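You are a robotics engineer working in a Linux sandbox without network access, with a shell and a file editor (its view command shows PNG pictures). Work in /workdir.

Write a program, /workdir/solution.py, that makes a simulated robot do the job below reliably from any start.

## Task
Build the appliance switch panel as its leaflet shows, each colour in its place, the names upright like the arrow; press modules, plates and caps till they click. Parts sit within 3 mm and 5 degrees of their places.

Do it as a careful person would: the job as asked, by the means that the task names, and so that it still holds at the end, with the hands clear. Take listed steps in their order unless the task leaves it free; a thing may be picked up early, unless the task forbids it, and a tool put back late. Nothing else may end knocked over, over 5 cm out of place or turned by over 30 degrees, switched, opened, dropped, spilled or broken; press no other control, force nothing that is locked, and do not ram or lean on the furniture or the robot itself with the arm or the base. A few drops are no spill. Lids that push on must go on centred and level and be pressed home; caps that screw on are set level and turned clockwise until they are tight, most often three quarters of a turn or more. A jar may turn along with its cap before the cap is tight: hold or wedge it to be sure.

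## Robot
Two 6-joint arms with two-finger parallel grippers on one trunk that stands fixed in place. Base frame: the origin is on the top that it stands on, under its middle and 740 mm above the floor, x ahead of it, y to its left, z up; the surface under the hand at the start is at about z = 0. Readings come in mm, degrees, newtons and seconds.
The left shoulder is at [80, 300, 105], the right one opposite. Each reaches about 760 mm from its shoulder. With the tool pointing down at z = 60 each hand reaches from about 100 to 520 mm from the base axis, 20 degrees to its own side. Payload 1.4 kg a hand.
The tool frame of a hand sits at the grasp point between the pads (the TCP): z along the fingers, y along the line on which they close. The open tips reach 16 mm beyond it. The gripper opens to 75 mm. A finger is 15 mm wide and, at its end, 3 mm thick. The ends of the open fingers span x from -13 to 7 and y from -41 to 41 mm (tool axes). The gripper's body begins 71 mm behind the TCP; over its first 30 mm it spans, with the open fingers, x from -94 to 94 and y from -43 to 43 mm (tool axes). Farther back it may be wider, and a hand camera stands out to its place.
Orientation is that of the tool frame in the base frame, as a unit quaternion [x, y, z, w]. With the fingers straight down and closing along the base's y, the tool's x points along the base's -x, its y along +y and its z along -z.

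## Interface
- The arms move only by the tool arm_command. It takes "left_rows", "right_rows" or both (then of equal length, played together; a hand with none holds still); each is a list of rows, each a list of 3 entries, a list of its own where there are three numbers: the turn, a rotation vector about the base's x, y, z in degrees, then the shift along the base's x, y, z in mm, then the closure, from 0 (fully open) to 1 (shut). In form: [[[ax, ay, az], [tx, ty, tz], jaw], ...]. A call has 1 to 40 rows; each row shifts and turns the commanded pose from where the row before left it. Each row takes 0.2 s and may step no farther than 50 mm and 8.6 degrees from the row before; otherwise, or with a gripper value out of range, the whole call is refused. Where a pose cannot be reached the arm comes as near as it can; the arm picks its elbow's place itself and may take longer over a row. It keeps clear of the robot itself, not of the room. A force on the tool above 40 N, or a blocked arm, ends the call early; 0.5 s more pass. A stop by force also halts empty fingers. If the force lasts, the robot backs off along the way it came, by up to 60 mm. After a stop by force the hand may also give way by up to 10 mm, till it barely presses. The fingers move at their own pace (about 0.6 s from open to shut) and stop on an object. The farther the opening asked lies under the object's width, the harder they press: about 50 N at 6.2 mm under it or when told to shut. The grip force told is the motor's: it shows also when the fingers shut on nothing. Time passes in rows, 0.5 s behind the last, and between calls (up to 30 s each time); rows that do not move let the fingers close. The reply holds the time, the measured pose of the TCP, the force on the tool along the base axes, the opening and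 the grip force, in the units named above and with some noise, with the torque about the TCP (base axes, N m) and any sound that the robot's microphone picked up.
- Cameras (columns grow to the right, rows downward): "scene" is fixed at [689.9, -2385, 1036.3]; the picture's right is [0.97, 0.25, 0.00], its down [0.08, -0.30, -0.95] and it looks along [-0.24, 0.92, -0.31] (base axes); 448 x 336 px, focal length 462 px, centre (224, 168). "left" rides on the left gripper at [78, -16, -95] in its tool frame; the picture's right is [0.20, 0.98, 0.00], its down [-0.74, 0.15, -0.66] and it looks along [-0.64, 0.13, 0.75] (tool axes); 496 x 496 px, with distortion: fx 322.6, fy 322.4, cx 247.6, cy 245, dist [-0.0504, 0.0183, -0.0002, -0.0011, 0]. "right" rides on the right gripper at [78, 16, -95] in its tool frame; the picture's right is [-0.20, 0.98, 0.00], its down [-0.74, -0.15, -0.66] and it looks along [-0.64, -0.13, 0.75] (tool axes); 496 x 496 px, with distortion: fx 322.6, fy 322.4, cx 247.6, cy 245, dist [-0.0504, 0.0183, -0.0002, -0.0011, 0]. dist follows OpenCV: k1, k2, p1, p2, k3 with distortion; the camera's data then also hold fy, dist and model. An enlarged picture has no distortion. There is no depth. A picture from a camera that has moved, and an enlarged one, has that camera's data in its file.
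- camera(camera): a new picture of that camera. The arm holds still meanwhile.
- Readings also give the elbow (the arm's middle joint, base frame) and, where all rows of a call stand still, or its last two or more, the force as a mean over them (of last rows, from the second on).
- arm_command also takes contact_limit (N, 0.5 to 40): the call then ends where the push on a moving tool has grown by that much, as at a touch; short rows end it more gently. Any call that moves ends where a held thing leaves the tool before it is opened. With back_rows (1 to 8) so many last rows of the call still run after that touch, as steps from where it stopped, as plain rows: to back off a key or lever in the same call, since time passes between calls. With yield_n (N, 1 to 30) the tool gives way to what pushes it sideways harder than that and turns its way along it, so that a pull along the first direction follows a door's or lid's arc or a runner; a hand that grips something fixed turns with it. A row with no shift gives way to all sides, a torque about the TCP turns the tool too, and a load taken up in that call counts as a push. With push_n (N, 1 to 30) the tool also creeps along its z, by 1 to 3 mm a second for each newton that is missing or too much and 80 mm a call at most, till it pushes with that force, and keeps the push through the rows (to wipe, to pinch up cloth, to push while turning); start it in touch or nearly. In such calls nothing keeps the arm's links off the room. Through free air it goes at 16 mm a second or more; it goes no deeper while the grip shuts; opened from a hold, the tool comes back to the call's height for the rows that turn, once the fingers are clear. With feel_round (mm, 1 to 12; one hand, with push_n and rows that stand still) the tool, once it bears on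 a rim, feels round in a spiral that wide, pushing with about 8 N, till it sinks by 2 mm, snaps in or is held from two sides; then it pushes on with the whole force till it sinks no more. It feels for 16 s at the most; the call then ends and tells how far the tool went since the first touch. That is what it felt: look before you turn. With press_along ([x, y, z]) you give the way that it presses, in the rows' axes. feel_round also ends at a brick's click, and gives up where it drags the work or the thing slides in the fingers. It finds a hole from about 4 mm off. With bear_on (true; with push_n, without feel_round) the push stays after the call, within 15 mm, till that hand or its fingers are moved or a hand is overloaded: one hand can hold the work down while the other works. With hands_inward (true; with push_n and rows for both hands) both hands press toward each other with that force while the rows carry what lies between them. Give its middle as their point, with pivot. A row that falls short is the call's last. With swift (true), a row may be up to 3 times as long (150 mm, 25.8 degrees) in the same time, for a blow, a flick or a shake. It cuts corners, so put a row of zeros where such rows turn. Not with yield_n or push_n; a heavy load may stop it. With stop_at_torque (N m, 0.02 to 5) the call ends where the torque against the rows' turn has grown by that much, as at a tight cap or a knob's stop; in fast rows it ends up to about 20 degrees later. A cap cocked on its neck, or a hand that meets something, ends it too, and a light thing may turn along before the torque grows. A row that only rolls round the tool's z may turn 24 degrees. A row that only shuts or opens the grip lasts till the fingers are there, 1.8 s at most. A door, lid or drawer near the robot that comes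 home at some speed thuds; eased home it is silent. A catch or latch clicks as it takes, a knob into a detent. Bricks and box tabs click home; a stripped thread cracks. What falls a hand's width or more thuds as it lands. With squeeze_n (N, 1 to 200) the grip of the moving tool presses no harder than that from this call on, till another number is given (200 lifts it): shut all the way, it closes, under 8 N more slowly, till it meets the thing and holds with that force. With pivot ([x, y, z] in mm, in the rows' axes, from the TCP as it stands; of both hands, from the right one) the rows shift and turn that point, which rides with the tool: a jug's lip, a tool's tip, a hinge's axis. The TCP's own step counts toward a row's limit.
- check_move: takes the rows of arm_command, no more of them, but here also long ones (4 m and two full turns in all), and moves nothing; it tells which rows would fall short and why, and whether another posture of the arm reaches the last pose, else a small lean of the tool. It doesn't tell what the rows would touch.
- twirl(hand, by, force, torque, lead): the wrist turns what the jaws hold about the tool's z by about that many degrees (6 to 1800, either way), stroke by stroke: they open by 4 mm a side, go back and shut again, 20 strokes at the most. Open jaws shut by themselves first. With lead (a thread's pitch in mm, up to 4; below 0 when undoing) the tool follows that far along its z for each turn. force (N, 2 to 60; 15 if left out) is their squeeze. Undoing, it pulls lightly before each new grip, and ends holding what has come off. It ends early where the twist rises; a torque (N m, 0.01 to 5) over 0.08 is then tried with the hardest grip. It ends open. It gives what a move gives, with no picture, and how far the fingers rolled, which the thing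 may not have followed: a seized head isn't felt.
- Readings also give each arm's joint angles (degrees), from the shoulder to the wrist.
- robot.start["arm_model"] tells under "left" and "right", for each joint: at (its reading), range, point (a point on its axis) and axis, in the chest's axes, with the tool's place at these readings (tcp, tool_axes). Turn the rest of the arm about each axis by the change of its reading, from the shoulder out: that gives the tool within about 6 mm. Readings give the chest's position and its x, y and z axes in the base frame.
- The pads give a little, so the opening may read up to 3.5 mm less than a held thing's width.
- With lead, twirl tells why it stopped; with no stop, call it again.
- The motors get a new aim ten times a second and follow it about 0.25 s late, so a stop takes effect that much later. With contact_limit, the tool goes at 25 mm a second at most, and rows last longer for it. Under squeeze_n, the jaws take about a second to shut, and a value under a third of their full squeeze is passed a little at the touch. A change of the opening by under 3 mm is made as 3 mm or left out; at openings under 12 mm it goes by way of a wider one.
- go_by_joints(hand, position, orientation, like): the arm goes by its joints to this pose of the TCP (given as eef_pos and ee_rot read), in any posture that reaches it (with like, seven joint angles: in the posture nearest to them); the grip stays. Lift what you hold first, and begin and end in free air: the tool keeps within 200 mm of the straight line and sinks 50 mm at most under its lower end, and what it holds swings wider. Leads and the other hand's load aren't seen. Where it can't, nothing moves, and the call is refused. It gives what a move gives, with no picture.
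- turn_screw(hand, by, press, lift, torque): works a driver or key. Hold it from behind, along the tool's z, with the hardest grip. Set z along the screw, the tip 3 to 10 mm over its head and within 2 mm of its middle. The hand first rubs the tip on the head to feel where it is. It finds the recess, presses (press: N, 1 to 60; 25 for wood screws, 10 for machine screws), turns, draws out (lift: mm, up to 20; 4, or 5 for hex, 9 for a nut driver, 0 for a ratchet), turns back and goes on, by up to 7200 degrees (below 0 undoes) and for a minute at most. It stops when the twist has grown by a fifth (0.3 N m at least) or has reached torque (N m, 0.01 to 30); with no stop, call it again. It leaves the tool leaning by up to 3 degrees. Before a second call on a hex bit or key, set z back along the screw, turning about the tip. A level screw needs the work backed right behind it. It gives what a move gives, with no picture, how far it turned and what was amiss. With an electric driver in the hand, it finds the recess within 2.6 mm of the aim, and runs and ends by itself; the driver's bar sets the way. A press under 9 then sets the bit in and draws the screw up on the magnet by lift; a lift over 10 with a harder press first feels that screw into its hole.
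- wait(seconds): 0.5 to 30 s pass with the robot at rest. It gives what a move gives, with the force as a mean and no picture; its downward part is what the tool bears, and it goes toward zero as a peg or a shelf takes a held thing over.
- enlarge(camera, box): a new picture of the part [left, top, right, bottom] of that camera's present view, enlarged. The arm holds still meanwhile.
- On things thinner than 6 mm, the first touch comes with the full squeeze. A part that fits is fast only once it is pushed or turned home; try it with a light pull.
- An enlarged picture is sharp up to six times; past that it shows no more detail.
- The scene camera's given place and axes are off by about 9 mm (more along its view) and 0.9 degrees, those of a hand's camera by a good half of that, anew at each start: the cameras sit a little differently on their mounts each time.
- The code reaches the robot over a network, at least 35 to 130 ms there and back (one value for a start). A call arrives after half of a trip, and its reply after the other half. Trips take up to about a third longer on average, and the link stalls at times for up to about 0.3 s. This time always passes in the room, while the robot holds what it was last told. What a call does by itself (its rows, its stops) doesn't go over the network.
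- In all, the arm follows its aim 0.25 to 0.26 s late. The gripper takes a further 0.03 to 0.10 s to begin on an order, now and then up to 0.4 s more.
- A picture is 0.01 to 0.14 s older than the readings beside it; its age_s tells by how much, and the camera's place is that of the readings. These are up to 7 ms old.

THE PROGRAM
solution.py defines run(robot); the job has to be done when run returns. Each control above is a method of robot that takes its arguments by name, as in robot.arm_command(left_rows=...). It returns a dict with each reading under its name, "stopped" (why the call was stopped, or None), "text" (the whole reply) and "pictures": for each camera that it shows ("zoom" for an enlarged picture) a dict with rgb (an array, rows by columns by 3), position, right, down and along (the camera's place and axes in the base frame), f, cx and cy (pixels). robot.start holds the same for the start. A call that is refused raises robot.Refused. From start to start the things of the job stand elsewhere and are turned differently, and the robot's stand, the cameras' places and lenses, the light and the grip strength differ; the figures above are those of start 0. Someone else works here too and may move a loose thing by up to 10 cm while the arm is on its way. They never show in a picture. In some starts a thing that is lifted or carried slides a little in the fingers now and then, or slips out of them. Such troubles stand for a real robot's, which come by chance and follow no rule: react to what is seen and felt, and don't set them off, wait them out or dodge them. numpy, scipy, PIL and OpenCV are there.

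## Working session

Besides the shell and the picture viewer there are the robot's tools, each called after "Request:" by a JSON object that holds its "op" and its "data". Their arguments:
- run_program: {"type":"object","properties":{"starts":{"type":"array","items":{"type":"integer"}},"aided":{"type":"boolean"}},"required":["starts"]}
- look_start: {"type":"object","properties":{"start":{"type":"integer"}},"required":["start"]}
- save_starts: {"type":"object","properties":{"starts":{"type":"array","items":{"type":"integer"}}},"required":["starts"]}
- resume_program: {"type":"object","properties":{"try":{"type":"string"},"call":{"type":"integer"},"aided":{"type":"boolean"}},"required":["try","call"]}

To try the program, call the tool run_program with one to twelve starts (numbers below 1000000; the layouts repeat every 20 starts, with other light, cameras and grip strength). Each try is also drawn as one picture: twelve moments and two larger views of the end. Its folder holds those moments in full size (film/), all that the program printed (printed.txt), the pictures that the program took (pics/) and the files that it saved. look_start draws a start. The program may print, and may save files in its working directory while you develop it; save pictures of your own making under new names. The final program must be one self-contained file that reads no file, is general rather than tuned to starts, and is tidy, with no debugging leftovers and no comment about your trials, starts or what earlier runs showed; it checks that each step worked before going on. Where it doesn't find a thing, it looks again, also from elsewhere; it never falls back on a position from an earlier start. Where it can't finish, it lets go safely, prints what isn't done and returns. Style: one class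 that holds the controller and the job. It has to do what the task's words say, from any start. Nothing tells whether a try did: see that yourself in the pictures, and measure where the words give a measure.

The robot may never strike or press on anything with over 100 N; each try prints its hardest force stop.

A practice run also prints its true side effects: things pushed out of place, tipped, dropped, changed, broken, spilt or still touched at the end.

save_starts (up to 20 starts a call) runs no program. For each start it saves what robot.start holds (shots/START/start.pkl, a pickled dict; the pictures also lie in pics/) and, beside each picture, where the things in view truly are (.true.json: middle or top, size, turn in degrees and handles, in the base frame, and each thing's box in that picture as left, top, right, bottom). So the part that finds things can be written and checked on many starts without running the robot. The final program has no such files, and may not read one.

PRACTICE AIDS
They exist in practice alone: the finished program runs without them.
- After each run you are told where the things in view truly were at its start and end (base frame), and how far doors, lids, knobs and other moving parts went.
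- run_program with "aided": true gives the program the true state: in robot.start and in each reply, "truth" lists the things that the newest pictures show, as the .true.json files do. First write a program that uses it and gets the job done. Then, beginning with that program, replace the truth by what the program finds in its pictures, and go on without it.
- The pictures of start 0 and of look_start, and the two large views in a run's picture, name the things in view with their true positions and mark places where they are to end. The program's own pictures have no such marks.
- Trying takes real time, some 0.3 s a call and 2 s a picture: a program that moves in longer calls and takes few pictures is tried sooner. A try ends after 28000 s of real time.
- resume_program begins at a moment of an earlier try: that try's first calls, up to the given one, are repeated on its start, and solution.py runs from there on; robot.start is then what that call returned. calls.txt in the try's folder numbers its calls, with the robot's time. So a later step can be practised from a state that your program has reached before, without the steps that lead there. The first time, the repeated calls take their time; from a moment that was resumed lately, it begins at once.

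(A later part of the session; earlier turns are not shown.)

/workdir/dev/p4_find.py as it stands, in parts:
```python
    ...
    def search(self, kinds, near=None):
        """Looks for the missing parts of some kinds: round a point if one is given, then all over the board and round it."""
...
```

```bash
cd /workdir/dev; cat p3_see.py p4_find.py
```

```text
    # ------------------------------------------------------------------ seeing

    def in_sight(self, view, points, things=(), far=430.0):
        """Which points lie in a view with nothing before them: not the hand, the known things or the given ones."""
        seen = carry(inverse(view.camera), points)
        pixels = project(view, seen)
        clear = (seen[:, 2] > 30) & (seen[:, 2] < far) & (pixels > 5).all(1) & (pixels < view.size - 6).all(1)
        hiders = {id(thing): (thing.shape, thing.pose) for thing in (*self.things, *things)}
        for shape, place in [(gripper_shape(self.opening), view.camera @ inverse(self.mount)), *hiders.values()]:
            back = inverse(place)
            clear[clear] = ~hidden_by(shape, carry(back, view.camera[:3, 3]), carry(back, points[clear]))
        return clear

    def visible_edges(self, view, things):
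        """The edge points of things that nothing hides in a view, and their directions."""
        parts = []
        for thing in things:
            sharp, drawn, ways = edge_points(thing.shape, carry(inverse(thing.pose), view.camera[:3, 3]))
            parts.append(np.c_[carry(thing.pose, sharp), carry(thing.pose, drawn), ways @ thing.pose[:3, :3].T])
        edges = np.vstack(parts)
        edges = edges[self.in_sight(view, edges[:, :3], things)]
        return edges[:, 3:6], edges[:, 6:]

    def colours_at(self, view, thing, points):
        """The colours of those points of a thing's surface that a view shows."""
        points = carry(thing.pose, points)
        points = points[self.in_sight(view, points, [thing])]
        return sample(view.smooth, project(view, carry(inverse(view.camera), points))) if len(points) else np.zeros((0, 3))

    def calibrate_mount(self, view):
        """Finds the camera's true place on the hand, and its colour cast, from the grey fingers in a picture."""
        _, points, ways = edge_points(gripper_shape(self.opening), self.mount[:3, 3])
        told = inverse(self.mount)
        fits = [fit_from_afar(view, points, ways, shift(z=depth) @ told, (7, 7, 7, 0.4, 0.4, 0.4), 40, 2)
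                for depth in (-14, -7, 0, 7, 14)]
        fitted, share = max(fits, key=lambda found: found[1])
        if share > 0.6:
            self.mount = inverse(fitted)
            pads = [(x, side * (self.opening / 2 + y), z) for side in (-1, 1)
                    for x, y, z in ((6, 4, -5), (6, 5, -15), (6, 8, -25), (6, 10, -35), (-10, 0, -10), (-15, 1, -20))]
            grey = np.median(sample(np.float32(view.rgb), project(view, carry(fitted, pads))), axis=0) + 4
            self.balance = grey.mean() / grey
        return share > 0.6

    def take_view(self):
        self.view = make_view(self.listen(self.robot.camera(camera="right"))["pictures"]["right"], self.balance)
        self.view.camera = self.tool @ self.mount
        if self.held:
            self.held.pose = self.tool @ self.grip
        return self.view

    def fit_camera(self, view, things, reach, spread):
        """The camera's pose from the things in a view, and the share of their edges that agrees."""
        pivot = view.camera @ inverse(self.mount)
        points, ways = self.visible_edges(view, things)
        fitted, share = fit_from_afar(view, carry(inverse(pivot), points), ways @ pivot[:3, :3],
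                                      inverse(self.mount), spread, reach)
        return pivot @ inverse(fitted), share if len(points) > 60 else 0.0

    def look(self, without=None, settled=False):
        """Takes a picture and learns from it where the hand truly is."""
        view = self.take_view()
        things = [thing for thing in self.things if thing is not self.held and thing is not without]
        searches = ((4, (1, 1, 1, 0.4, 0.4, 0.4)), (16, (3, 3, 3, 1, 1, 1)), (44, (8, 8, 8, 3, 3, 3)))
        for reach, spread in searches[0 if settled else 1:]:
            camera, view.share = self.fit_camera(view, things, reach, spread)
            if view.share > 0.55:
                break
        if view.share < 0.45:
            return False
        view.camera = camera
        self.learn(camera @ inverse(self.mount))
        if self.held:
            self.held.pose = self.tool @ self.grip
        return True

    def fit_thing(self, thing, spread, reach=0, view=None):
        """A thing's pose in a view, within reach of where it is believed to be, and the share of edges that agrees."""
        view = view or self.view
        points, ways = self.visible_edges(view, [thing])
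        points, ways = carry(inverse(thing.pose), points), ways @ thing.pose[:3, :3]
        expected = inverse(view.camera) @ thing.pose
        if reach:
            pixels = min(60, round(reach * view.focal[0] / max(expected[2, 3], 50)))
            fitted, share = fit_from_afar(view, points, ways, expected, spread, pixels)
        else:
            fitted, share = fit_edges(view, points, ways, expected, expected, spread, (4, 3, 2, 2))
        return view.camera @ fitted, share * min(1.0, len(points) / 40)

    def enlarged(self, box):
        view = make_view(self.listen(self.robot.enlarge(camera="right", box=box))["pictures"]["zoom"], self.balance)
        view.camera = self.view.camera
        return view

    def close_up(self, thing):
        """An enlarged picture of a thing in the last view, or that view itself if the thing fills much of it."""
        pixels = project(self.view, carry(inverse(self.view.camera) @ thing.pose, thing.shape.corners))
        low, high = pixels.min(0), pixels.max(0)
        side = int(max((high - low).max() + 40, 90))
        if side > 260:
            return self.view
        left, top = np.clip((low + high - side) / 2, 0, self.view.size - side).astype(int).tolist()
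        return self.enlarged([left, top, left + side, top + side])

    def refit(self, thing, reach=0, view=None):
        """Brings the place of a thing that stands on something up to date. Tells whether it was seen."""
        view = view or (self.close_up(thing) if thing.kind in ("fuse", "cap") else self.view)
        place, share = self.fit_thing(thing, ON_LEVEL, reach, view)
        self.note("refit", thing.kind, gap(thing.pose, place), share, quiet=share > 0.55 or not self.steps or not any(other.placed for other in self.things))
        if share > 0.55:
            thing.pose = place
        return share > 0.55

    def refit_held(self):
        """Finds the held part's pose in the fingers, where it may have slid or swung. Tells whether it was seen."""
        thing, tool, view = self.held, self.tool, self.close_up(self.held)
        place, share = self.fit_thing(thing, (1, 1, 0.3, 2, 2, 2), 2, view)
        if share < self.grip_share - 0.1:
            tips, options = tool @ shift(z=FINGER_TIP - 2), [(place, share + 0.05)]
            for swing in range(-48, 49, 8):
                thing.pose = tips @ spin("y", swing) @ inverse(tips) @ tool @ self.grip
                options.append(self.fit_thing(thing, (4, 4, 4, 5, 5, 5), 8, view))
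            thing.pose = max(options, key=lambda found: found[1])[0]
            place, share = self.fit_thing(thing, (2, 2, 2, 3, 3, 3), 0, view)
        self.note("held", gap(tool @ self.grip, place), share, self.grip_share, self.opening,
                  quiet=share > 0.6 and np.abs(gap(tool @ self.grip, place) / (1, 1, 1, 2, 2, 2)).max() < 0.9)
        if share > 0.5:
            self.grip, self.grip_share = inverse(tool) @ place, share
        thing.pose = tool @ self.grip
        return share > 0.5

    def bearing(self, point):
        """The heading from the shoulder to a point."""
        away = np.subtract(point[:2], carry(inverse(self.kit), self.joint_points[0])[:2])
        return np.degrees(np.arctan2(away[1], away[0]))

    def lookout(self, target, distance, turn=0.0):
        """The tool's pose from which a point lies in the clear part of the picture, or None."""
        for _, pitch, share in sorted((pitch + 90 * abs(1 - share), pitch, share) for pitch in range(0, 61, 3)
                                      for share in (0.7, 0.8, 0.9, 1.0, 1.2, 1.5)):
            aim = self.mount[:3, 3] + share * distance * np.array([-0.36, -0.07, 0.93])
            tool = shift(*target) @ pointing_down(self.bearing(target), pitch) @ spin("z", -turn) @ shift(*-aim)
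            if self.posture(self.raised(tool), 4) is not None:
                return self.raised(tool)
        return None

    # ------------------------------------------------------------------ finding

    def find_kit(self):
        """Looks round the shoulder until the panel is seen, and takes the kit's frame from it."""
        calibrated = self.calibrate_mount(self.view)
        self.straight(shift(z=50) @ self.tool, 25.0)
        for reach, turn in itertools.product((300, 420), (0, -45, 45, -90)):
            self.kit, self.sightings = np.eye(4), []
            self.travel(self.lookout(self.joint_points[0] * (1, 1, 0) + carry(spin("z", turn), (reach, 0, 30)), 320))
            calibrated = calibrated or self.calibrate_mount(self.take_view())
            view = self.take_view()
            read, fits = view.camera, []
            for kit in guess_kits(view):
                view.camera = inverse(kit) @ read
                view.camera = self.fit_camera(view, self.things[:2], 44, (15, 15, 15, 4, 4, 4))[0]
                fits.append(self.fit_camera(view, self.things[:2], 8, (3, 3, 3, 1, 1, 1)))
            view.camera, share = max(fits, key=lambda found: found[1], default=(read, 0.0))
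            if share > 0.65:
                self.kit = read @ inverse(view.camera)
                self.learn(view.camera @ inverse(self.mount))
                return
        raise RuntimeError("the panel was not found")

    def look_at(self, point, distance=290.0):
        """Takes the hand to where it sees a point, and looks. Tells whether that worked."""
        tool = self.lookout((*point[:2], 20.0), distance)
        if tool is not None:
            self.travel(tool)
        return tool is not None and self.look()

    def read_labels(self):
        """The fuses' colours, from the labels on the panel."""
        for point in ((0, -20), (0, -80), (40, -60), (-40, -60)):
            if self.look_at(point):
                labels = [self.colours_at(self.view, self.things[1], grid(x + np.arange(-9, 10), LABEL_ROW + np.arange(-5, 6), TILE_TOP))
                          for x in WINDOWS]
                if min(len(label) for label in labels) > 120:
                    self.note("labels", [np.mean(colour_names(label) == "red").round(2) for label in labels], quiet=True)
                    return ["red" if np.mean(colour_names(label) == "red") > 0.12 else "black" for label in labels]
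        raise RuntimeError("the labels could not be read")

    def read_leaflet(self):
        """The switches' order, from the leaflet's pictures. The hand looks for them from over the panel."""
        for yaw, pitch in itertools.product((90, 60, 120, 30, 150), (40, 28)):
            self.travel(shift(0, -20, 190) @ pointing_down(yaw, pitch))
            self.look()
            for left in (0, 236, 118):
                order = switch_order(self.enlarged([left, 30, left + 260, 290]))
                if order:
                    return order
        raise RuntimeError("the leaflet could not be read")

    def stands_free(self, thing):
        """Whether a thing's pose can be: it rests on something, and is inside nothing."""
        edges, cores = carry(thing.pose, thing.shape.edges[:, :3]), carry(thing.pose, thing.shape.cores)
        feet = edges[edges[:, 2] < edges[:, 2].min() + 1.0] - (0, 0, 2.5)

        def depth(points):
            return -min(distance_to(other.shape, carry(inverse(other.pose), points)) for other in self.things)

        return depth(edges) < 2.5 and depth(cores) < 0 and (feet[:, 2].min() < 0 or depth(feet) > 0)

    def inspect(self, thing):
        """Checks a supposed part in a close picture, and reads its colour and which way round it is."""
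        view = self.close_up(thing)
        if not self.refit(thing, 2, view):
            return False
        if thing.kind == "fuse":
            angles = np.radians(np.arange(0, 360, 15))
            patch = [(3.1 * np.cos(a), 3.1 * np.sin(a), z) for a in angles for z in (13, 15, 17)]
        elif thing.kind in ("frame", "plate"):
            patch = grid(np.arange(-68, 69, 4), (-21, 21), thing.shape.corners[:, 2].max())
        else:
            patch = grid((-4, 0, 4), (-4, 0, 4) if thing.kind == "cap" else (-12, -9, 9, 12), thing.shape.corners[:, 2].max())
        colours = self.colours_at(view, thing, patch)
        if len(colours) < 5:
            return False
        colour = np.median(colours, axis=0)
        name, light = str(colour_names(colour)), colour.mean() / np.median(self.view.light - 25)
        self.note("inspect", thing.kind, thing.pose[:3, 3].round(), name, colour.round(), light, quiet=True)
        if thing.kind == "fuse":
            thing.colour = "red" if name == "red" else "black"
        if thing.kind == "switch":
            thing.colour = name
            return name in SWITCH_COLOURS and self.read_name(thing, view)
        return name != "wood" or thing.kind in ("fuse", "plate")

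    def read_name(self, thing, view):
        """Turns a switch's pose so that its name is upright: the name is on the lower half of the rocker."""
        lettering = []
        for side in (-1, 1):
            colours = self.colours_at(view, thing, grid(np.arange(-7, 7.1, 0.5), side * np.arange(4.5, 10, 0.5), MODULE_HIGH + 0.4))
            if len(colours) < 150:
                return False
            lettering.append(np.log(colours + 4).std(0).max())
        self.note("name", thing.colour, np.array(lettering), quiet=lettering[0] > 3 * lettering[1])
        if lettering[1] > lettering[0]:
            thing.pose = thing.pose @ spin("z", 180)
        return max(lettering) > 2 * min(lettering)

    def missing(self, kinds):
        return [kind for kind in kinds if sum(thing.kind == kind for thing in self.things) < KINDS[kind].count]

    def sight(self, kinds, centre, levels):
        """Adds the missing parts that the last view shows round a point, standing at one of the levels."""
        found = []
        for kind in self.missing(kinds):
            if kind == "fuse":
                holes = [shift(*hole, RACK_SEAT) for hole in RACK_HOLES if np.linalg.norm(np.subtract(hole, centre)) < 140]
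                found += [(0.0, new_thing(kind, hole)) for hole in holes]
                continue
            yaws = {"frame": range(0, 180, 4), "plate": range(0, 180, 4), "cap": (0,)}.get(kind, range(0, 180, 10))
            for level in levels:
                for place, score in scan(self.view, SHAPES[kind], [shift(z=level) @ spin("z", yaw) for yaw in yaws], centre, 170, 8):
                    thing = new_thing(kind, place)
                    thing.pose, share = self.fit_thing(thing, ON_LEVEL, 3)
                    if share > 0.5 and self.stands_free(thing):
                        self.note("seen", kind, to_twist(thing.pose).round(), score, share, quiet=True)
                        found.append((share, thing))
        for _, thing in sorted(found, key=lambda entry: -entry[0]):
            taken = any(np.linalg.norm(other.pose[:3, 3] - thing.pose[:3, 3]) < 8 for other in self.things[2:])
            if self.missing([thing.kind]) and not taken and (thing.kind == "fuse" or self.stands_free(thing)) and self.inspect(thing):
                self.things.append(thing)
                self.note("found", thing.kind, thing.colour, to_twist(thing.pose).round(), quiet=not any(other.placed for other in self.things))

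    def search(self, kinds, near=None):
        """Looks for the missing parts of some kinds: round a point if one is given, then all over the board and round it."""
        stations, levels = STATIONS, (BOARD_TOP, RAIL_TOP)
        if near is not None:
            stations = [near[:2]] + sorted(STATIONS, key=lambda point: np.linalg.norm(near[:2] - point))
            levels += (0.0, TILE_TOP)
        for centre in stations:
            if self.missing(kinds) and self.look_at(centre):
                self.overlay("search")
                self.sight(kinds, centre, levels)
```

```bash
cd /workdir/dev; cat p5_job.py debug.py full.py lg.py ov.py off.py g9.py; ls ..
```

```text
    # ------------------------------------------------------------------ planning

    def room(self, tool, opening, without):
        """How near the hand comes to the table or to anything but the given thing."""
        points = carry(tool, hand_points(opening))
        return min([points[:, 2].min()] + [distance_to(thing.shape, carry(inverse(thing.pose), points))
                                           for thing in self.things if thing is not without])

    def spare(self, tool, width, without):
        """How much wider than a part the fingers can open round it, or 0 if they don't fit at all."""
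        for spare, margin in ((16, 3.0), (12, 2.5), (8, 1.5), (4, 0.2)):
            if self.room(tool, width + spare, without) > margin:
                return spare
        return 0

    def twist(self, tool):
        """About how far the wrist has to roll for a pose of the tool."""
        return abs(heading(spin("z", 180 - self.bearing(tool[:3, 3])) @ tool))

    def goal(self, slot):
        """Where a slot's part belongs, given where the part that carries it has come to sit."""
        return slot.base.thing.pose @ inverse(slot.base.place) @ slot.place if slot.base else slot.place

    def can_put(self, thing, tool, width):
        """Whether the hand can bring a part down to a pose of the tool, and let go of it there."""
        return (self.posture(shift(z=KINDS[thing.kind].rim + 6) @ tool, 3) is not None
                and self.room(shift(z=1.5) @ tool, width + 3, thing) > 0.2)

    def choose_grasp(self, thing, goal):
        """The best way to hold a part so that it can be both taken and put in its place, or None."""
        kind, options = KINDS[thing.kind], []
        for (yaw, width, low), pitch, turn in itertools.product(kind.holds, range(-10, 41, 5), kind.turns):
            tips = low + FINGER_HALF * abs(np.sin(np.radians(pitch)))
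            grasp, place = shift(z=tips) @ pointing_down(yaw, pitch) @ shift(z=-FINGER_TIP), goal @ spin("z", turn)
            cost = (abs(pitch - 2) + 0.08 * (self.twist(thing.pose @ grasp) + self.twist(place @ grasp)) - 0.5 * width
                    + 0.3 * abs(heading(inverse(thing.pose) @ place)))
            options.append(SimpleNamespace(cost=cost, grasp=grasp, width=width, turn=turn))
        for plan in sorted(options, key=lambda option: option.cost):
            tool = thing.pose @ plan.grasp
            taking = self.posture(tool, 4)
            if taking is None or self.posture(shift(z=12) @ tool, 2) is None:
                continue
            if self.can_put(thing, goal @ spin("z", plan.turn) @ plan.grasp, plan.width):
                plan.spare = self.spare(tool, plan.width, thing)
                if plan.spare and self.can_reach(taking + (0, 0, 2, 2, 0, 0)):
                    return plan
        return None

    def choose_part(self, slot):
        """A loose part for a slot, and the way to hold it."""
        for searched in (False, True):
            for thing in self.things:
                if (thing.kind, thing.colour) == (slot.kind, slot.colour) and not thing.placed:
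                    plan = self.choose_grasp(thing, self.goal(slot))
                    if plan:
                        return thing, plan
            if not searched:
                self.things = [thing for thing in self.things if thing.kind != slot.kind or thing.placed]
                self.search([slot.kind], slot.place[:3, 3])
        raise RuntimeError(f"no part within reach was found for the {slot.name}")

    # ------------------------------------------------------------------ handling

    def align(self, measure, tolerance, tries, good_enough=1.6):
        """Nudges the arm until a pose that rides with the tool meets its goal.

        measure takes a picture and gives both poses, or None if it can't tell.
        """
        tolerance = np.array(tolerance, float)
        for attempt in range(tries + 1):
            poses = measure(attempt > 0)
            if poses is None:
                return False
            error = gap(*poses)
            self.trace(attempt, error)
            if np.abs(error / tolerance).max() < 1 + (good_enough - 1) * attempt / tries:
                return True
            if attempt < tries:
                self.nudge(poses[0][:3, 3], error, tolerance)
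        return False

    def take(self, thing, plan):
        """Closes the fingers on a part. Tells whether they hold it."""
        tips = shift(z=FINGER_TIP)
        over = carry(thing.pose, thing.shape.corners)[:, 2].max() + 12 - (thing.pose @ plan.grasp @ tips)[2, 3]

        def measure(settled, rise):
            if not (self.look(thing, settled) and (settled or self.refit(thing, 6))):
                return None
            goal = shift(z=rise) @ thing.pose @ plan.grasp
            return self.tool @ tips, (self.tool_at(self.easy_posture(goal)) if rise else goal) @ tips

        self.jaw = 1 - min(plan.width + plan.spare, FULL_OPENING) / FULL_OPENING
        self.travel(thing.pose @ plan.grasp)
        if measure(False, over) is None:
            return False
        self.straight(shift(z=over) @ thing.pose @ plan.grasp, 20.0)
        side = min(2.0, plan.spare / 6)
        if not self.align(lambda settled: measure(settled, over), (side, side, 4, 2.5, 2.5, 2), 12):
            return False
        self.straight(shift(z=1.5) @ thing.pose @ plan.grasp, 8.0)
        if not self.align(lambda settled: measure(settled, 0), (1.2, 1.2, 0.8, 2, 2, 2), 16, 2.0):
            return False
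        self.set_opening(0, squeeze_n=KINDS[thing.kind].squeeze)
        self.look(thing)
        place, self.grip_share = self.fit_thing(thing, (2, 2, 0.15, 1, 1, 2), 4, self.close_up(thing))
        self.note("closed", self.opening, self.reply["right_grasp_force"], gap(thing.pose, place), self.grip_share, quiet=True)
        self.overlay("closed")
        if not -3.5 < self.opening - plan.width < 1.5 or self.grip_share < 0.5:
            self.set_opening(plan.width + plan.spare)
            return False
        thing.pose, self.held, self.grip, self.grip_width = place, thing, inverse(self.tool) @ place, self.opening
        return True

    def check_fit(self, slot):
        """Looks at the held part and at the part that is to carry it."""
        if self.look():
            self.refit_held()
            if slot.base:
                self.refit(slot.base.thing, 0, self.close_up(slot.base.thing))

    def enter(self, slot, turn):
        """Brings the held part over its place and lowers it past the rim. Tells whether it went in."""
        thing, kind = self.held, KINDS[slot.kind]

        def above(height):
            return shift(z=kind.rim + height) @ self.goal(slot) @ spin("z", turn)

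        def measure(settled):
            if not self.look(settled=settled):
                return None
            landed = self.tool_at(self.lowered(thing.pose[:3, 3], thing.pose[2, 3] - above(0)[2, 3])) @ self.grip
            landed[2, 3] = thing.pose[2, 3]
            return landed, above(4)

        self.straight(above(6) @ inverse(self.grip), 10.0)
        self.check_fit(slot)
        self.align(measure, (1.5, 1.5, 1.5, 0.8, 0.8, max(0.8, kind.fit[5])), 6)
        for _ in range(3):
            if not self.align(measure, kind.fit, 30, 2.0):
                return False
            grip = self.grip
            self.refit_held()
            if np.abs(to_twist(inverse(grip) @ self.grip) / kind.fit).max() < 1.5:
                break
        self.overlay("hover")
        self.sink(thing.pose[:3, 3], thing.pose[2, 3] - above(-6)[2, 3])
        self.look()
        self.state("sunk", above(-kind.rim))
        if thing.pose[2, 3] > above(-2.5)[2, 3]:
            self.overlay("stalled")
        return thing.pose[2, 3] < above(-2.5)[2, 3]

    def press_home(self, slot):
        """Lowers a part that has entered its place, and presses it until it clicks if it has a latch."""
        thing, kind, seat = self.held, KINDS[slot.kind], slot.place[2, 3]
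        self.clicked = False
        if thing.pose[2, 3] > seat + (kind.catch or 0) + 3:
            if kind.catch:
                self.straight(shift(z=seat + kind.catch - 1 - thing.pose[2, 3]) @ self.tool, 3.0)
            else:
                self.sink(thing.pose[:3, 3], thing.pose[2, 3] - seat - 1.5)
        for force in range(8, 37, 4) if kind.catch else ():
            self.push(carry(self.tool, (0, 0, FINGER_TIP)), force)
            if self.clicked:
                self.push(carry(self.tool, (0, 0, FINGER_TIP)), force)
                self.note("click", force, quiet=True)
                break
        self.note("pressed", self.reply.get("right_mean force"), gap(slot.place, self.tool @ self.grip), quiet=True)
        return self.clicked or not kind.catch

    def let_go(self):
        """Opens the fingers as far as there is room, and draws them up."""
        thing, width = self.held, self.opening + 1
        thing.pose, self.held = self.tool @ self.grip, None
        self.play([self.joints] * 2)
        self.set_opening(width + max(3.5, min(12, self.spare(shift(z=4) @ self.tool, width, thing))))
        self.sink(self.tool[:3, 3], -8)
        self.straight(shift(z=18) @ self.tool)

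    def sits(self, thing, slot):
        """Whether the last view shows a part in a slot's place."""
        thing.pose, view = self.goal(slot), self.close_up(thing)
        place, share = self.fit_thing(thing, (2, 2, 2, 1, 1, 2), 3, view)
        off = gap(thing.pose, place)
        self.note("sits", slot.name, off, share, quiet=share > 0.6 and np.abs(off[:3]).max() < 1.2)
        self.overlay("sits", view)
        if share > 0.5 and np.abs(off[:3]).max() < 2.0 and lean(place) < 4:
            self.refit(thing, 0, view)
            return True
        thing.pose = place
        return False

    def put(self, slot, plan):
        """Takes the held part to a slot, presses it home and lets go. Tells whether it sits there."""
        thing = self.held
        self.straight(shift(z=16) @ self.tool, 4.0)
        self.travel(self.goal(slot) @ spin("z", plan.turn) @ inverse(self.grip))
        self.check_fit(slot)
        self.overlay("arrived")
        if not any(self.enter(slot, plan.turn) for _ in range(4)):
            raise RuntimeError(f"the {slot.name} did not go in")
        if not self.press_home(slot):
            self.note("NO CLICK", slot.name)
        self.let_go()
        self.look(thing)
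        return self.sits(thing, slot)

    # ------------------------------------------------------------------ the job

    def fill(self, slot):
        """Fetches a part for a slot and puts it in. A part that got away is searched for and taken anew."""
        for _ in range(6):
            thing, plan = self.choose_part(slot)
            self.note("part", slot.name, to_twist(thing.pose).round(), to_twist(inverse(pointing_down(0, 0)) @ plan.grasp).round(), plan.spare, plan.turn, quiet=True)
            try:
                if self.take(thing, plan) and self.put(slot, plan):
                    slot.thing, thing.placed = thing, True
                    self.dump("placed")
                    return
                self.note("MISSED", slot.name, to_twist(thing.pose).round())
            except LookupError:
                self.note("SLIPPED", slot.name, (self.tool @ self.grip)[:3, 3].round())
                thing.pose, self.held = self.tool @ self.grip, None
                self.set_opening(FULL_OPENING)
                self.take_view()
            self.overlay("lost")
            self.things = [other for other in self.things if other is not thing]
            self.dump("lost")
            self.search([thing.kind], thing.pose[:3, 3])
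        raise RuntimeError(f"the {slot.name} kept getting away")

    def build(self):
        self.find_kit()
        labels = self.read_labels()
        self.steps = leaflet_steps(self.read_leaflet(), labels)
        self.search(KINDS)
        self.note("kit", [slot.name for slot in self.steps[1] + self.steps[4]], self.missing(KINDS), quiet=True)
        self.dump("surveyed")
        self.finish()

    def finish(self):
        for slot in itertools.chain(*self.steps):
            if not slot.thing:
                self.fill(slot)
        self.look_at((0, 0))
        self.overlay("end")


def run(robot):
    PanelBuilder(robot).build()


import time,pickle,traceback
np.set_printoptions(precision=2,suppress=True,linewidth=220)
def log(line,quiet=False):
    open('log.txt','a').write(line+'\n')
    if not quiet: print(line[:230])
class Spy:
    n=0;last_move=0;pics=0
    def __init__(s,r): s.r=r
    def __getattr__(s,k):
        f=getattr(s.r,k)
        if k in('start','Refused'): return f
        def g(**a):
            s.n+=1;d=f(**a)
            if k in('arm_command','go_by_joints'): s.last_move=s.n
            if k in('camera','enlarge'): s.pics+=1
            x=[l for l in d['text'].split('\n') if not l.startswith(('left_','right_','chest','clock','right joints allow','stops so far','stopped in'))]
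            if k in('camera','enlarge','check_move'): x=[l for l in x if 'heard' in l]
            if x or d.get('stopped'): log(f"!! {s.n} {k} {d.get('clock')} {d.get('stopped')} {x}",k=='arm_command' and x==['heard: snap'] and not d.get('stopped'))
            return d
        return g
class Dev(PanelBuilder):
    verbose=False
    @property
    def nc(self): return self.robot.n
    @classmethod
    def restore(cls,robot,path):
        b=cls.__new__(cls);d=pickle.load(open('/workdir/runs/'+path,'rb'));b.__dict__.update(d);b.robot=Spy(robot);b.robot.n=int(path.split('state_')[1][:4]);b.reply=robot.start
        for t in b.things: t.shape=SHAPES[t.kind]
        return b
    def __init__(self,robot): super().__init__(Spy(robot))
    def note(self,*a,quiet=False):
        log(' '.join(str(round(float(x),2) if isinstance(x,(float,np.floating)) else x) for x in (self.nc,)+a),quiet and not self.verbose)
    def trace(self, attempt, error):
        self.last=(attempt,error,round(self.view.share,2))
    def align(self,*a,**k):
        self.last=();r=super().align(*a,**k);self.note('   align',r,*self.last,quiet=r or a[2]==6);return r
    def look(self,*a,**k):
        r=super().look(*a,**k)
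        if self.view.share<0.56: self.note('look',r,self.view.share);self.overlay('badlook')
        return r
    def state(self,tag,goal):
        t=self.held;r=self.reply;place,share=self.fit_thing(t,(2,2,2,2,2,2),3)
        self.note(tag,t.kind,'off',gap(goal,t.pose),'fit',gap(goal,place),share,'F',r.get('right_mean force'),self.opening,quiet=True)
    def overlay(self,name,view=None,k=2):
        v=view or self.view;im=cv2.resize(v.rgb[...,::-1],None,fx=k,fy=k,interpolation=cv2.INTER_CUBIC)
        for things,c in (([t for t in self.things if t is not self.held],(0,255,0)),([self.held] if self.held else [],(255,0,255))):
            if things:
                P,_=self.visible_edges(v,things)
                for x,y in ((project(v,carry(inverse(v.camera),P))+.5)*k).astype(int): im[y-1:y+1,x]=c
        cv2.imwrite(f'o{self.nc:04d}_{name}.jpg',im[::-1,::-1],[1,88])
    def nominal(self):
        self.kit=shift(357,-279,0)@spin('z',-45)
        def a(k,p,c=None): t=new_thing(k,p);t.colour=c;self.things.append(t)
        for y in (4,90): a('frame',shift(-285,y,20));a('plate',shift(285,y,20))
        for k in range(4):
            a('holder',shift(-160-60*k,-85,12));a('switch',shift(160+60*k,-85,12),('yellow','blue','red','green')[k])
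            a('cap',shift(163.4,-22+43*k,12));a('fuse',shift(*RACK_HOLES[k],15.2),('black','red','red','black')[k])
    def dump(self,name):
        pickle.dump({k:v for k,v in self.__dict__.items() if k not in('robot','reply','view')},open(f'state_{self.robot.last_move:04d}_{name}.pkl','wb'))
    def finish(self):
        for slot in itertools.chain(*self.steps):
            if slot.thing or slot.base and not slot.base.thing: continue
            try: self.fill(slot)
            except RuntimeError as e:
                self.note('FAILED',e);self.dump('failed')
                if self.held:
                    t=self.held;self.travel(shift(100,-220,60)@pointing_down(0,0));self.straight(shift(100,-220,60)@pointing_down(0,0));self.held=None;self.set_opening(75)
                    self.things=[o for o in self.things if o is not t]
                self.fails=getattr(self,'fails',0)+1
                if self.fails>2: raise
        self.look_at((0,0));self.overlay('end')
    def report(self,f):
        t0=time.time()
        try: f()
        except Exception: log(traceback.format_exc(),True);print(traceback.format_exc()[-420:]);self.dump('error')
        log(f"END placed {sum(t.placed for t in self.things)} calls {self.nc} pics {self.robot.pics} clock {self.reply['clock']} real {time.time()-t0:.0f} cpu {time.process_time():.0f}")
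def run(robot):
    b=Dev(robot);b.report(b.build)
import sys,glob,re
run=sorted(glob.glob(f'/workdir/runs/{sys.argv[1]}*'))[0];a,b=int(sys.argv[2]),int(sys.argv[3]);skip=sys.argv[4] if len(sys.argv)>4 else 'nudge|seen|inspect'
for l in open(run+'/log.txt'):
    m=re.match(r'(?:!! )?(\d+) ',l)
    if m and a<=int(m[1])<=b and not re.search(skip,l): print(re.sub(r' +',' ',l.rstrip())[:200])
import sys,glob,cv2,numpy as np
run=sorted(glob.glob(f'/workdir/runs/{sys.argv[1]}*'))[0]
fs=[sorted(glob.glob(f'{run}/o{int(n):04d}*'))[0] for n in sys.argv[2].split(',')]
cols=int(sys.argv[3]) if len(sys.argv)>3 else 3
S=int(sys.argv[4]) if len(sys.argv)>4 else 600
ims=[]
for f in fs:
    im=cv2.imread(f)
    if len(sys.argv)>5:
        a=[int(x) for x in sys.argv[5].split(',')];im=im[a[1]:a[3],a[0]:a[2]]
    im=cv2.resize(im,(S,S*im.shape[0]//im.shape[1]),interpolation=cv2.INTER_AREA);cv2.putText(im,f.split('/')[-1][1:-4],(5,20),0,.7,(0,255,255),2);ims.append(im)
while len(ims)%cols: ims.append(ims[0]*0)
cv2.imwrite('/tmp/m.png',np.vstack([np.hstack(ims[i:i+cols]) for i in range(0,len(ims),cols)]))
import sys,pickle,glob,types
sys.path.insert(0,'/workdir')
exec(''.join(open('/workdir/dev/'+f).read() for f in ('p1_model.py','p2_arm.py','p3_see.py','p4_find.py','p5_job.py','debug.py')))
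def builder(st):
    r=types.SimpleNamespace(start=pickle.load(open(f'/workdir/shots/{st%20}/start.pkl','rb')))
    b=Dev(r);b.nominal();return b
def view_of(d,bal=1.):
    v=make_view(dict(rgb=d['rgb'],f=d['focal'][0],fy=d['focal'][1],cx=d['centre'][0]+.5,cy=d['centre'][1]+.5,right=d['read'][:3,0],down=d['read'][:3,1],along=d['read'][:3,2],position=d['read'][:3,3]),bal)
    v.camera=d['camera'];return v
import json
def load(f,bal=1.):
    d=json.load(open(f[:-3]+'json'));d['rgb']=cv2.imread(f)[...,::-1].copy();return make_view(d,bal)
from off import *
import time
b=builder(14);b.can_reach=lambda a:True
b.steps=leaflet_steps(SWITCH_COLOURS,('red','black','red','black'))
for slot in itertools.chain(*b.steps):
    t0=time.time();t,p=b.choose_part(slot);print(slot.name,t.pose[:2,3],to_twist(inverse(pointing_down(0,0))@p.grasp).round(),p.spare,p.turn,round(time.time()-t0,1))
    t.pose=b.goal(slot);t.placed=True;slot.thing=t
dev
old
pics
runs
shots
solution.py
start0
```

```bash
cd /workdir/runs; ls -d 02*; for d in 026*; do echo == $d; grep -E "SLIPPED|MISSED|FAILED|NO CLICK|pop|thud|END" $d/log.txt | cut -c1-170 | head -14; done; grep -h " held " 026*/log.txt | python3 -c "
import sys,re
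for l in sys.stdin:
    m=re.search(r'\[(.*?)\] (\S+) (\S+) (\S+)',l);v=[float(x) for x in m[1].split()]
    if max(abs(x) for x in v[:3])>1.5 or max(abs(x) for x in v[3:])>4: print(re.sub(' +',' ',l.strip()))
" | head -50
```

```text
020_start14
021_start101
021_start107
021_start113
021_start118
021_start123
021_start136
022_start200
022_start203
022_start207
023_start200
024_start200
025_start200
026_start200
026_start203
026_start207
026_start209
026_start211
026_start214
026_start216
026_start219
== 026_start200
535 MISSED holder 1 [-41. -40.  53.  -0.  -0.   1.]
650 FAILED no part within reach was found for the holder 1
720 SLIPPED plate 2 [282.   3.  63.]
772 MISSED plate 2 [ -3. -40.  74.  -0.  -1.  -1.]
883 FAILED no part within reach was found for the plate 2
END placed 16 calls 1219 pics 522 clock 1817.9 real 2727 cpu 512
== 026_start203
298 FAILED no part within reach was found for the green switch 3
470 NO CLICK holder 4
838 FAILED the black fuse 4 did not go in
END placed 18 calls 1214 pics 556 clock 1500.0 real 2403 cpu 341
== 026_start207
618 FAILED the plate 1 did not go in
638 MISSED plate 2 [286.   5.  20.   0.  -0.  -0.]
675 MISSED plate 2 [285.   5.  20.   0.  -0.  -0.]
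690 MISSED plate 2 [ 140. -226.   -0.    0.   -0.    4.]
746 FAILED the plate 2 did not go in
756 MISSED black fuse 4 [-165.   -9.   15.    0.    0.    0.]
770 MISSED black fuse 4 [-165.  100.   15.    0.    0.    0.]
784 MISSED black fuse 4 [-165.   -8.   15.   -0.    0.    0.]
798 MISSED black fuse 4 [-165.  100.   15.   -0.    0.    0.]
812 MISSED black fuse 4 [-165.   -8.   15.   -0.    0.    0.]
826 MISSED black fuse 4 [-165.  100.   15.   -0.    0.    0.]
836 FAILED the black fuse 4 kept getting away
END placed 10 calls 836 pics 355 clock 1005.8 real 1800 cpu 249
== 026_start209
638 FAILED the plate 1 did not go in
END placed 19 calls 1100 pics 498 clock 1251.5 real 2215 cpu 234
== 026_start211
!! 627 arm_command 750.0 None ['heard: pop']
END placed 20 calls 1073 pics 481 clock 1218.8 real 2182 cpu 226
== 026_start214
482 MISSED holder 1 [-160.  -85.   12.    0.    0.   -0.]
END placed 20 calls 1077 pics 483 clock 1251.0 real 2164 cpu 230
== 026_start216
END placed 20 calls 1062 pics 484 clock 1215.6 real 2110 cpu 227
== 026_start219
END placed 20 calls 1082 pics 492 clock 1220.9 real 2113 cpu 234Traceback (most recent call last):
  File "<string>", line 4, in <module>
    m=re.search(r'\[(.*?)\] (\S+) (\S+) (\S+)',l);v=[float(x) for x in m[1].split()]
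                                                                       ~^^^
TypeError: 'NoneType' object is not subscriptable
```

```bash
cd /workdir/runs; grep -E "^[0-9]+ held " 026*/log.txt | python3 -c "
import sys,re
for l in sys.stdin:
    m=re.search(r'\[(.*?)\] (\S+) (\S+) (\S+)',l);v=[float(x) for x in m[1].split()]
    if max(abs(x) for x in v[:3])>1.5 or max(abs(x) for x in v[3:])>4: print(re.sub(' +',' ',l.strip()))
" | head -50; cd ../dev; python3 lg.py 026_start207 545 620; grep -h -E "left the tool|thud" ../runs/02*/log.txt | cut -c1-200
```

```text
026_start203/log.txt:668 held [-4.01 -0.09 -0.36 -0.49 1.85 0.23] 0.59 0.83 51.0
026_start203/log.txt:670 held [ 3.09 0.02 0.08 0.14 0.84 -0.12] 0.78 0.59 51.0
545 held [ 0.73 0.57 0.17 0.85 -1.32 -0.59] 0.72 0.72 19.8
545 refit frame [-0.04 0.05 -0. -0. 0. -0.02] 0.68
548 align True 1 [-0.17 0.5 1.61 -0.55 0.63 0.16] 0.65
551 align True 1 [ 0.15 0.2 -0.06 -0.67 0.58 0.18] 0.66
552 held [ 0.15 0.24 0.13 0.51 -0.26 -0.22] 0.73 0.72 19.8
554 sunk holder off [ 0.49 0.89 16.9 0.27 -0.23 -0.37] fit [ 0.15 0.28 18.35 0.39 0.01 -0.55] 0.68 F None 19.8
!! 561 arm_command 647.4 None ['heard: snap']
562 click 28
562 pressed [-0.3, 0.06, 26.56] [-0.69 1.37 -2.48 -1.08 1.16 -0.23]
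568 sits holder 1 [ 0.07 0.08 1.52 -0.62 -0.4 0.3 ] 0.8
568 refit holder [-0.04 1. 0. -0. -0. 0. ] 0.7
569 part plate 1 [285. 90. 20. 0. -0. 0.] [ 10. 0. -19. 0. -40. 0.] 8 0
573 refit plate [-0.45 -0.24 0. 0. -0. 0.03] 0.84
575 refit plate [ 0.11 -0.06 0. -0. -0. -0.05] 0.7
581 align True 3 [-0.6 -0.5 -2.12 -0.02 -0.08 -0.01] 0.78
583 refit plate [ 0.91 -0.09 0. -0. -0. -0.1 ] 0.71
595 align True 6 [ 0.27 -0.08 -1.08 0.17 0.19 0.01] 0.8
597 closed 51.2 53.9 [ 0.21 0.2 0.08 -0.63 -0.16 0.19] 0.67
602 look False 0.4
604 look False 0.36
605 look False 0.35
605 align False
606 look False 0.4
606 align False
608 look False 0.4
609 look False 0.39
609 align False
610 look False 0.35
610 align False
612 look False 0.39
613 look False 0.4
613 align False
614 look False 0.37
614 align False
616 look False 0.34
617 look False 0.39
617 align False
618 look False 0.39
618 align False
618 FAILED the plate 1 did not go in
!! 55 arm_command 73.7 stopped in row 5 (right hand): the held thing left the tool; the commanded pose is now the measured one []
!! 720 arm_command 1044.4 stopped in row 5 (right hand): the held thing left the tool; the commanded pose is now the measured one []
```

```bash
cd /workdir/dev; python3 lg.py 026_start211 595 640; ls ../runs/026_start207 | grep -E "^o0(5[4-9]|6[01])"; cat ../runs/026_start207/calls.txt | sed -n '560,580p' | cut -c1-200
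```

```text
595 align True 1 [ 0.83 0.81 1.72 0.14 -0.73 0.13] 0.76
597 refit plate [-0.23 -0.29 0. -0. -0. 0.23] 0.74
603 align True 3 [ 0.75 0.33 -0.74 -0.31 -0.06 0.03] 0.77
605 closed 51.2 53.4 [ 0.4 0.22 0.18 -0.71 -0.16 -0.2 ] 0.78
610 held [-0.27 -0.01 0.32 0.05 0.19 -0.08] 0.83 0.78 51.2
610 refit frame [ 0. -0.07 0. -0. 0. 0.05] 0.67
612 held [-0.15 0.02 0.13 0.18 0.13 0.07] 0.84 0.83 51.2
612 refit frame [-0. 0. -0. -0. -0. 0.] 0.0
621 align True 4 [ 1.14 0.63 0.73 0.17 -0.51 -0.06] 0.66
624 align True 1 [ 0.09 0.34 0.79 0.29 -0.3 -0.06] 0.65
624 held [0.01 0.05 0.04 0.18 0.03 0.02] 0.83 0.84 51.2
626 sunk plate off [-0.5 0.26 2.38 -1.02 1.04 0.16] fit [-0.47 0.25 2.33 -1.36 0.96 0.23] 0.79 F None 51.2
!! 627 arm_command 750.0 None ['heard: pop']
!! 628 arm_command 751.4 None ['heard: snap']
629 click 12
629 pressed [0.54, 0.94, 12.12] [-0.31 -0.64 0.42 -1.08 1.31 0.22]
634 sits plate 2 [-0.27 0.18 1.52 -0.21 -0.03 0.01] 0.82
634 refit plate [ 0.58 0.07 0. -0. -0. 0.06] 0.61
635 part black fuse 4 [-165. -9. 15. 0. 0. 0.] [ -0. -0. -34. -0. 0. -60.] 16 0
640 refit fuse [-0.17 -0.56 0. 0. 0. -0.01] 0.87
o0542_arrived.jpg
o0552_hover.jpg
o0568_sits.jpg
o0597_closed.jpg
o0602_arrived.jpg
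o0602_badlook.jpg
o0604_badlook.jpg
o0605_badlook.jpg
o0606_badlook.jpg
o0608_badlook.jpg
o0609_badlook.jpg
o0610_badlook.jpg
o0612_badlook.jpg
o0613_badlook.jpg
o0614_badlook.jpg
o0616_badlook.jpg
o0617_badlook.jpg
o0618_badlook.jpg
560 646.0 s arm_command
561 647.4 s arm_command
562 648.7 s arm_command
563 649.9 s arm_command
564 651.0 s arm_command
565 653.2 s arm_command
566 654.6 s arm_command
567 654.6 s camera
568 655.3 s enlarge
569 656.0 s check_move
570 657.2 s arm_command
571 663.0 s arm_command
572 663.8 s go_by_joints
573 663.8 s camera
574 666.5 s arm_command
575 666.5 s camera
576 668.4 s arm_command
577 668.4 s camera
578 670.1 s arm_command
579 670.1 s camera
580 671.8 s arm_command
```

```bash
cd /workdir/dev; python3 ov.py 026_start207 597,602,618 3 520; sed -n '597,603p' ../runs/026_start207/calls.txt; python3 lg.py 026_start207 597 603 XXX; ls ../runs/026_start207/film
```

```text
597 686.4 s camera
598 688.6 s arm_command
599 691.6 s arm_command
600 695.9 s arm_command
601 696.7 s go_by_joints
602 696.8 s camera
603 699.7 s arm_command
597 closed 51.2 53.9 [ 0.21 0.2 0.08 -0.63 -0.16 0.19] 0.67
602 look False 0.4
00_0s.png
01_47s.png
02_91s.png
03_133s.png
04_185s.png
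05_257s.png
06_323s.png
07_445s.png
08_612s.png
09_756s.png
10_888s.png
11_1007s.png
```

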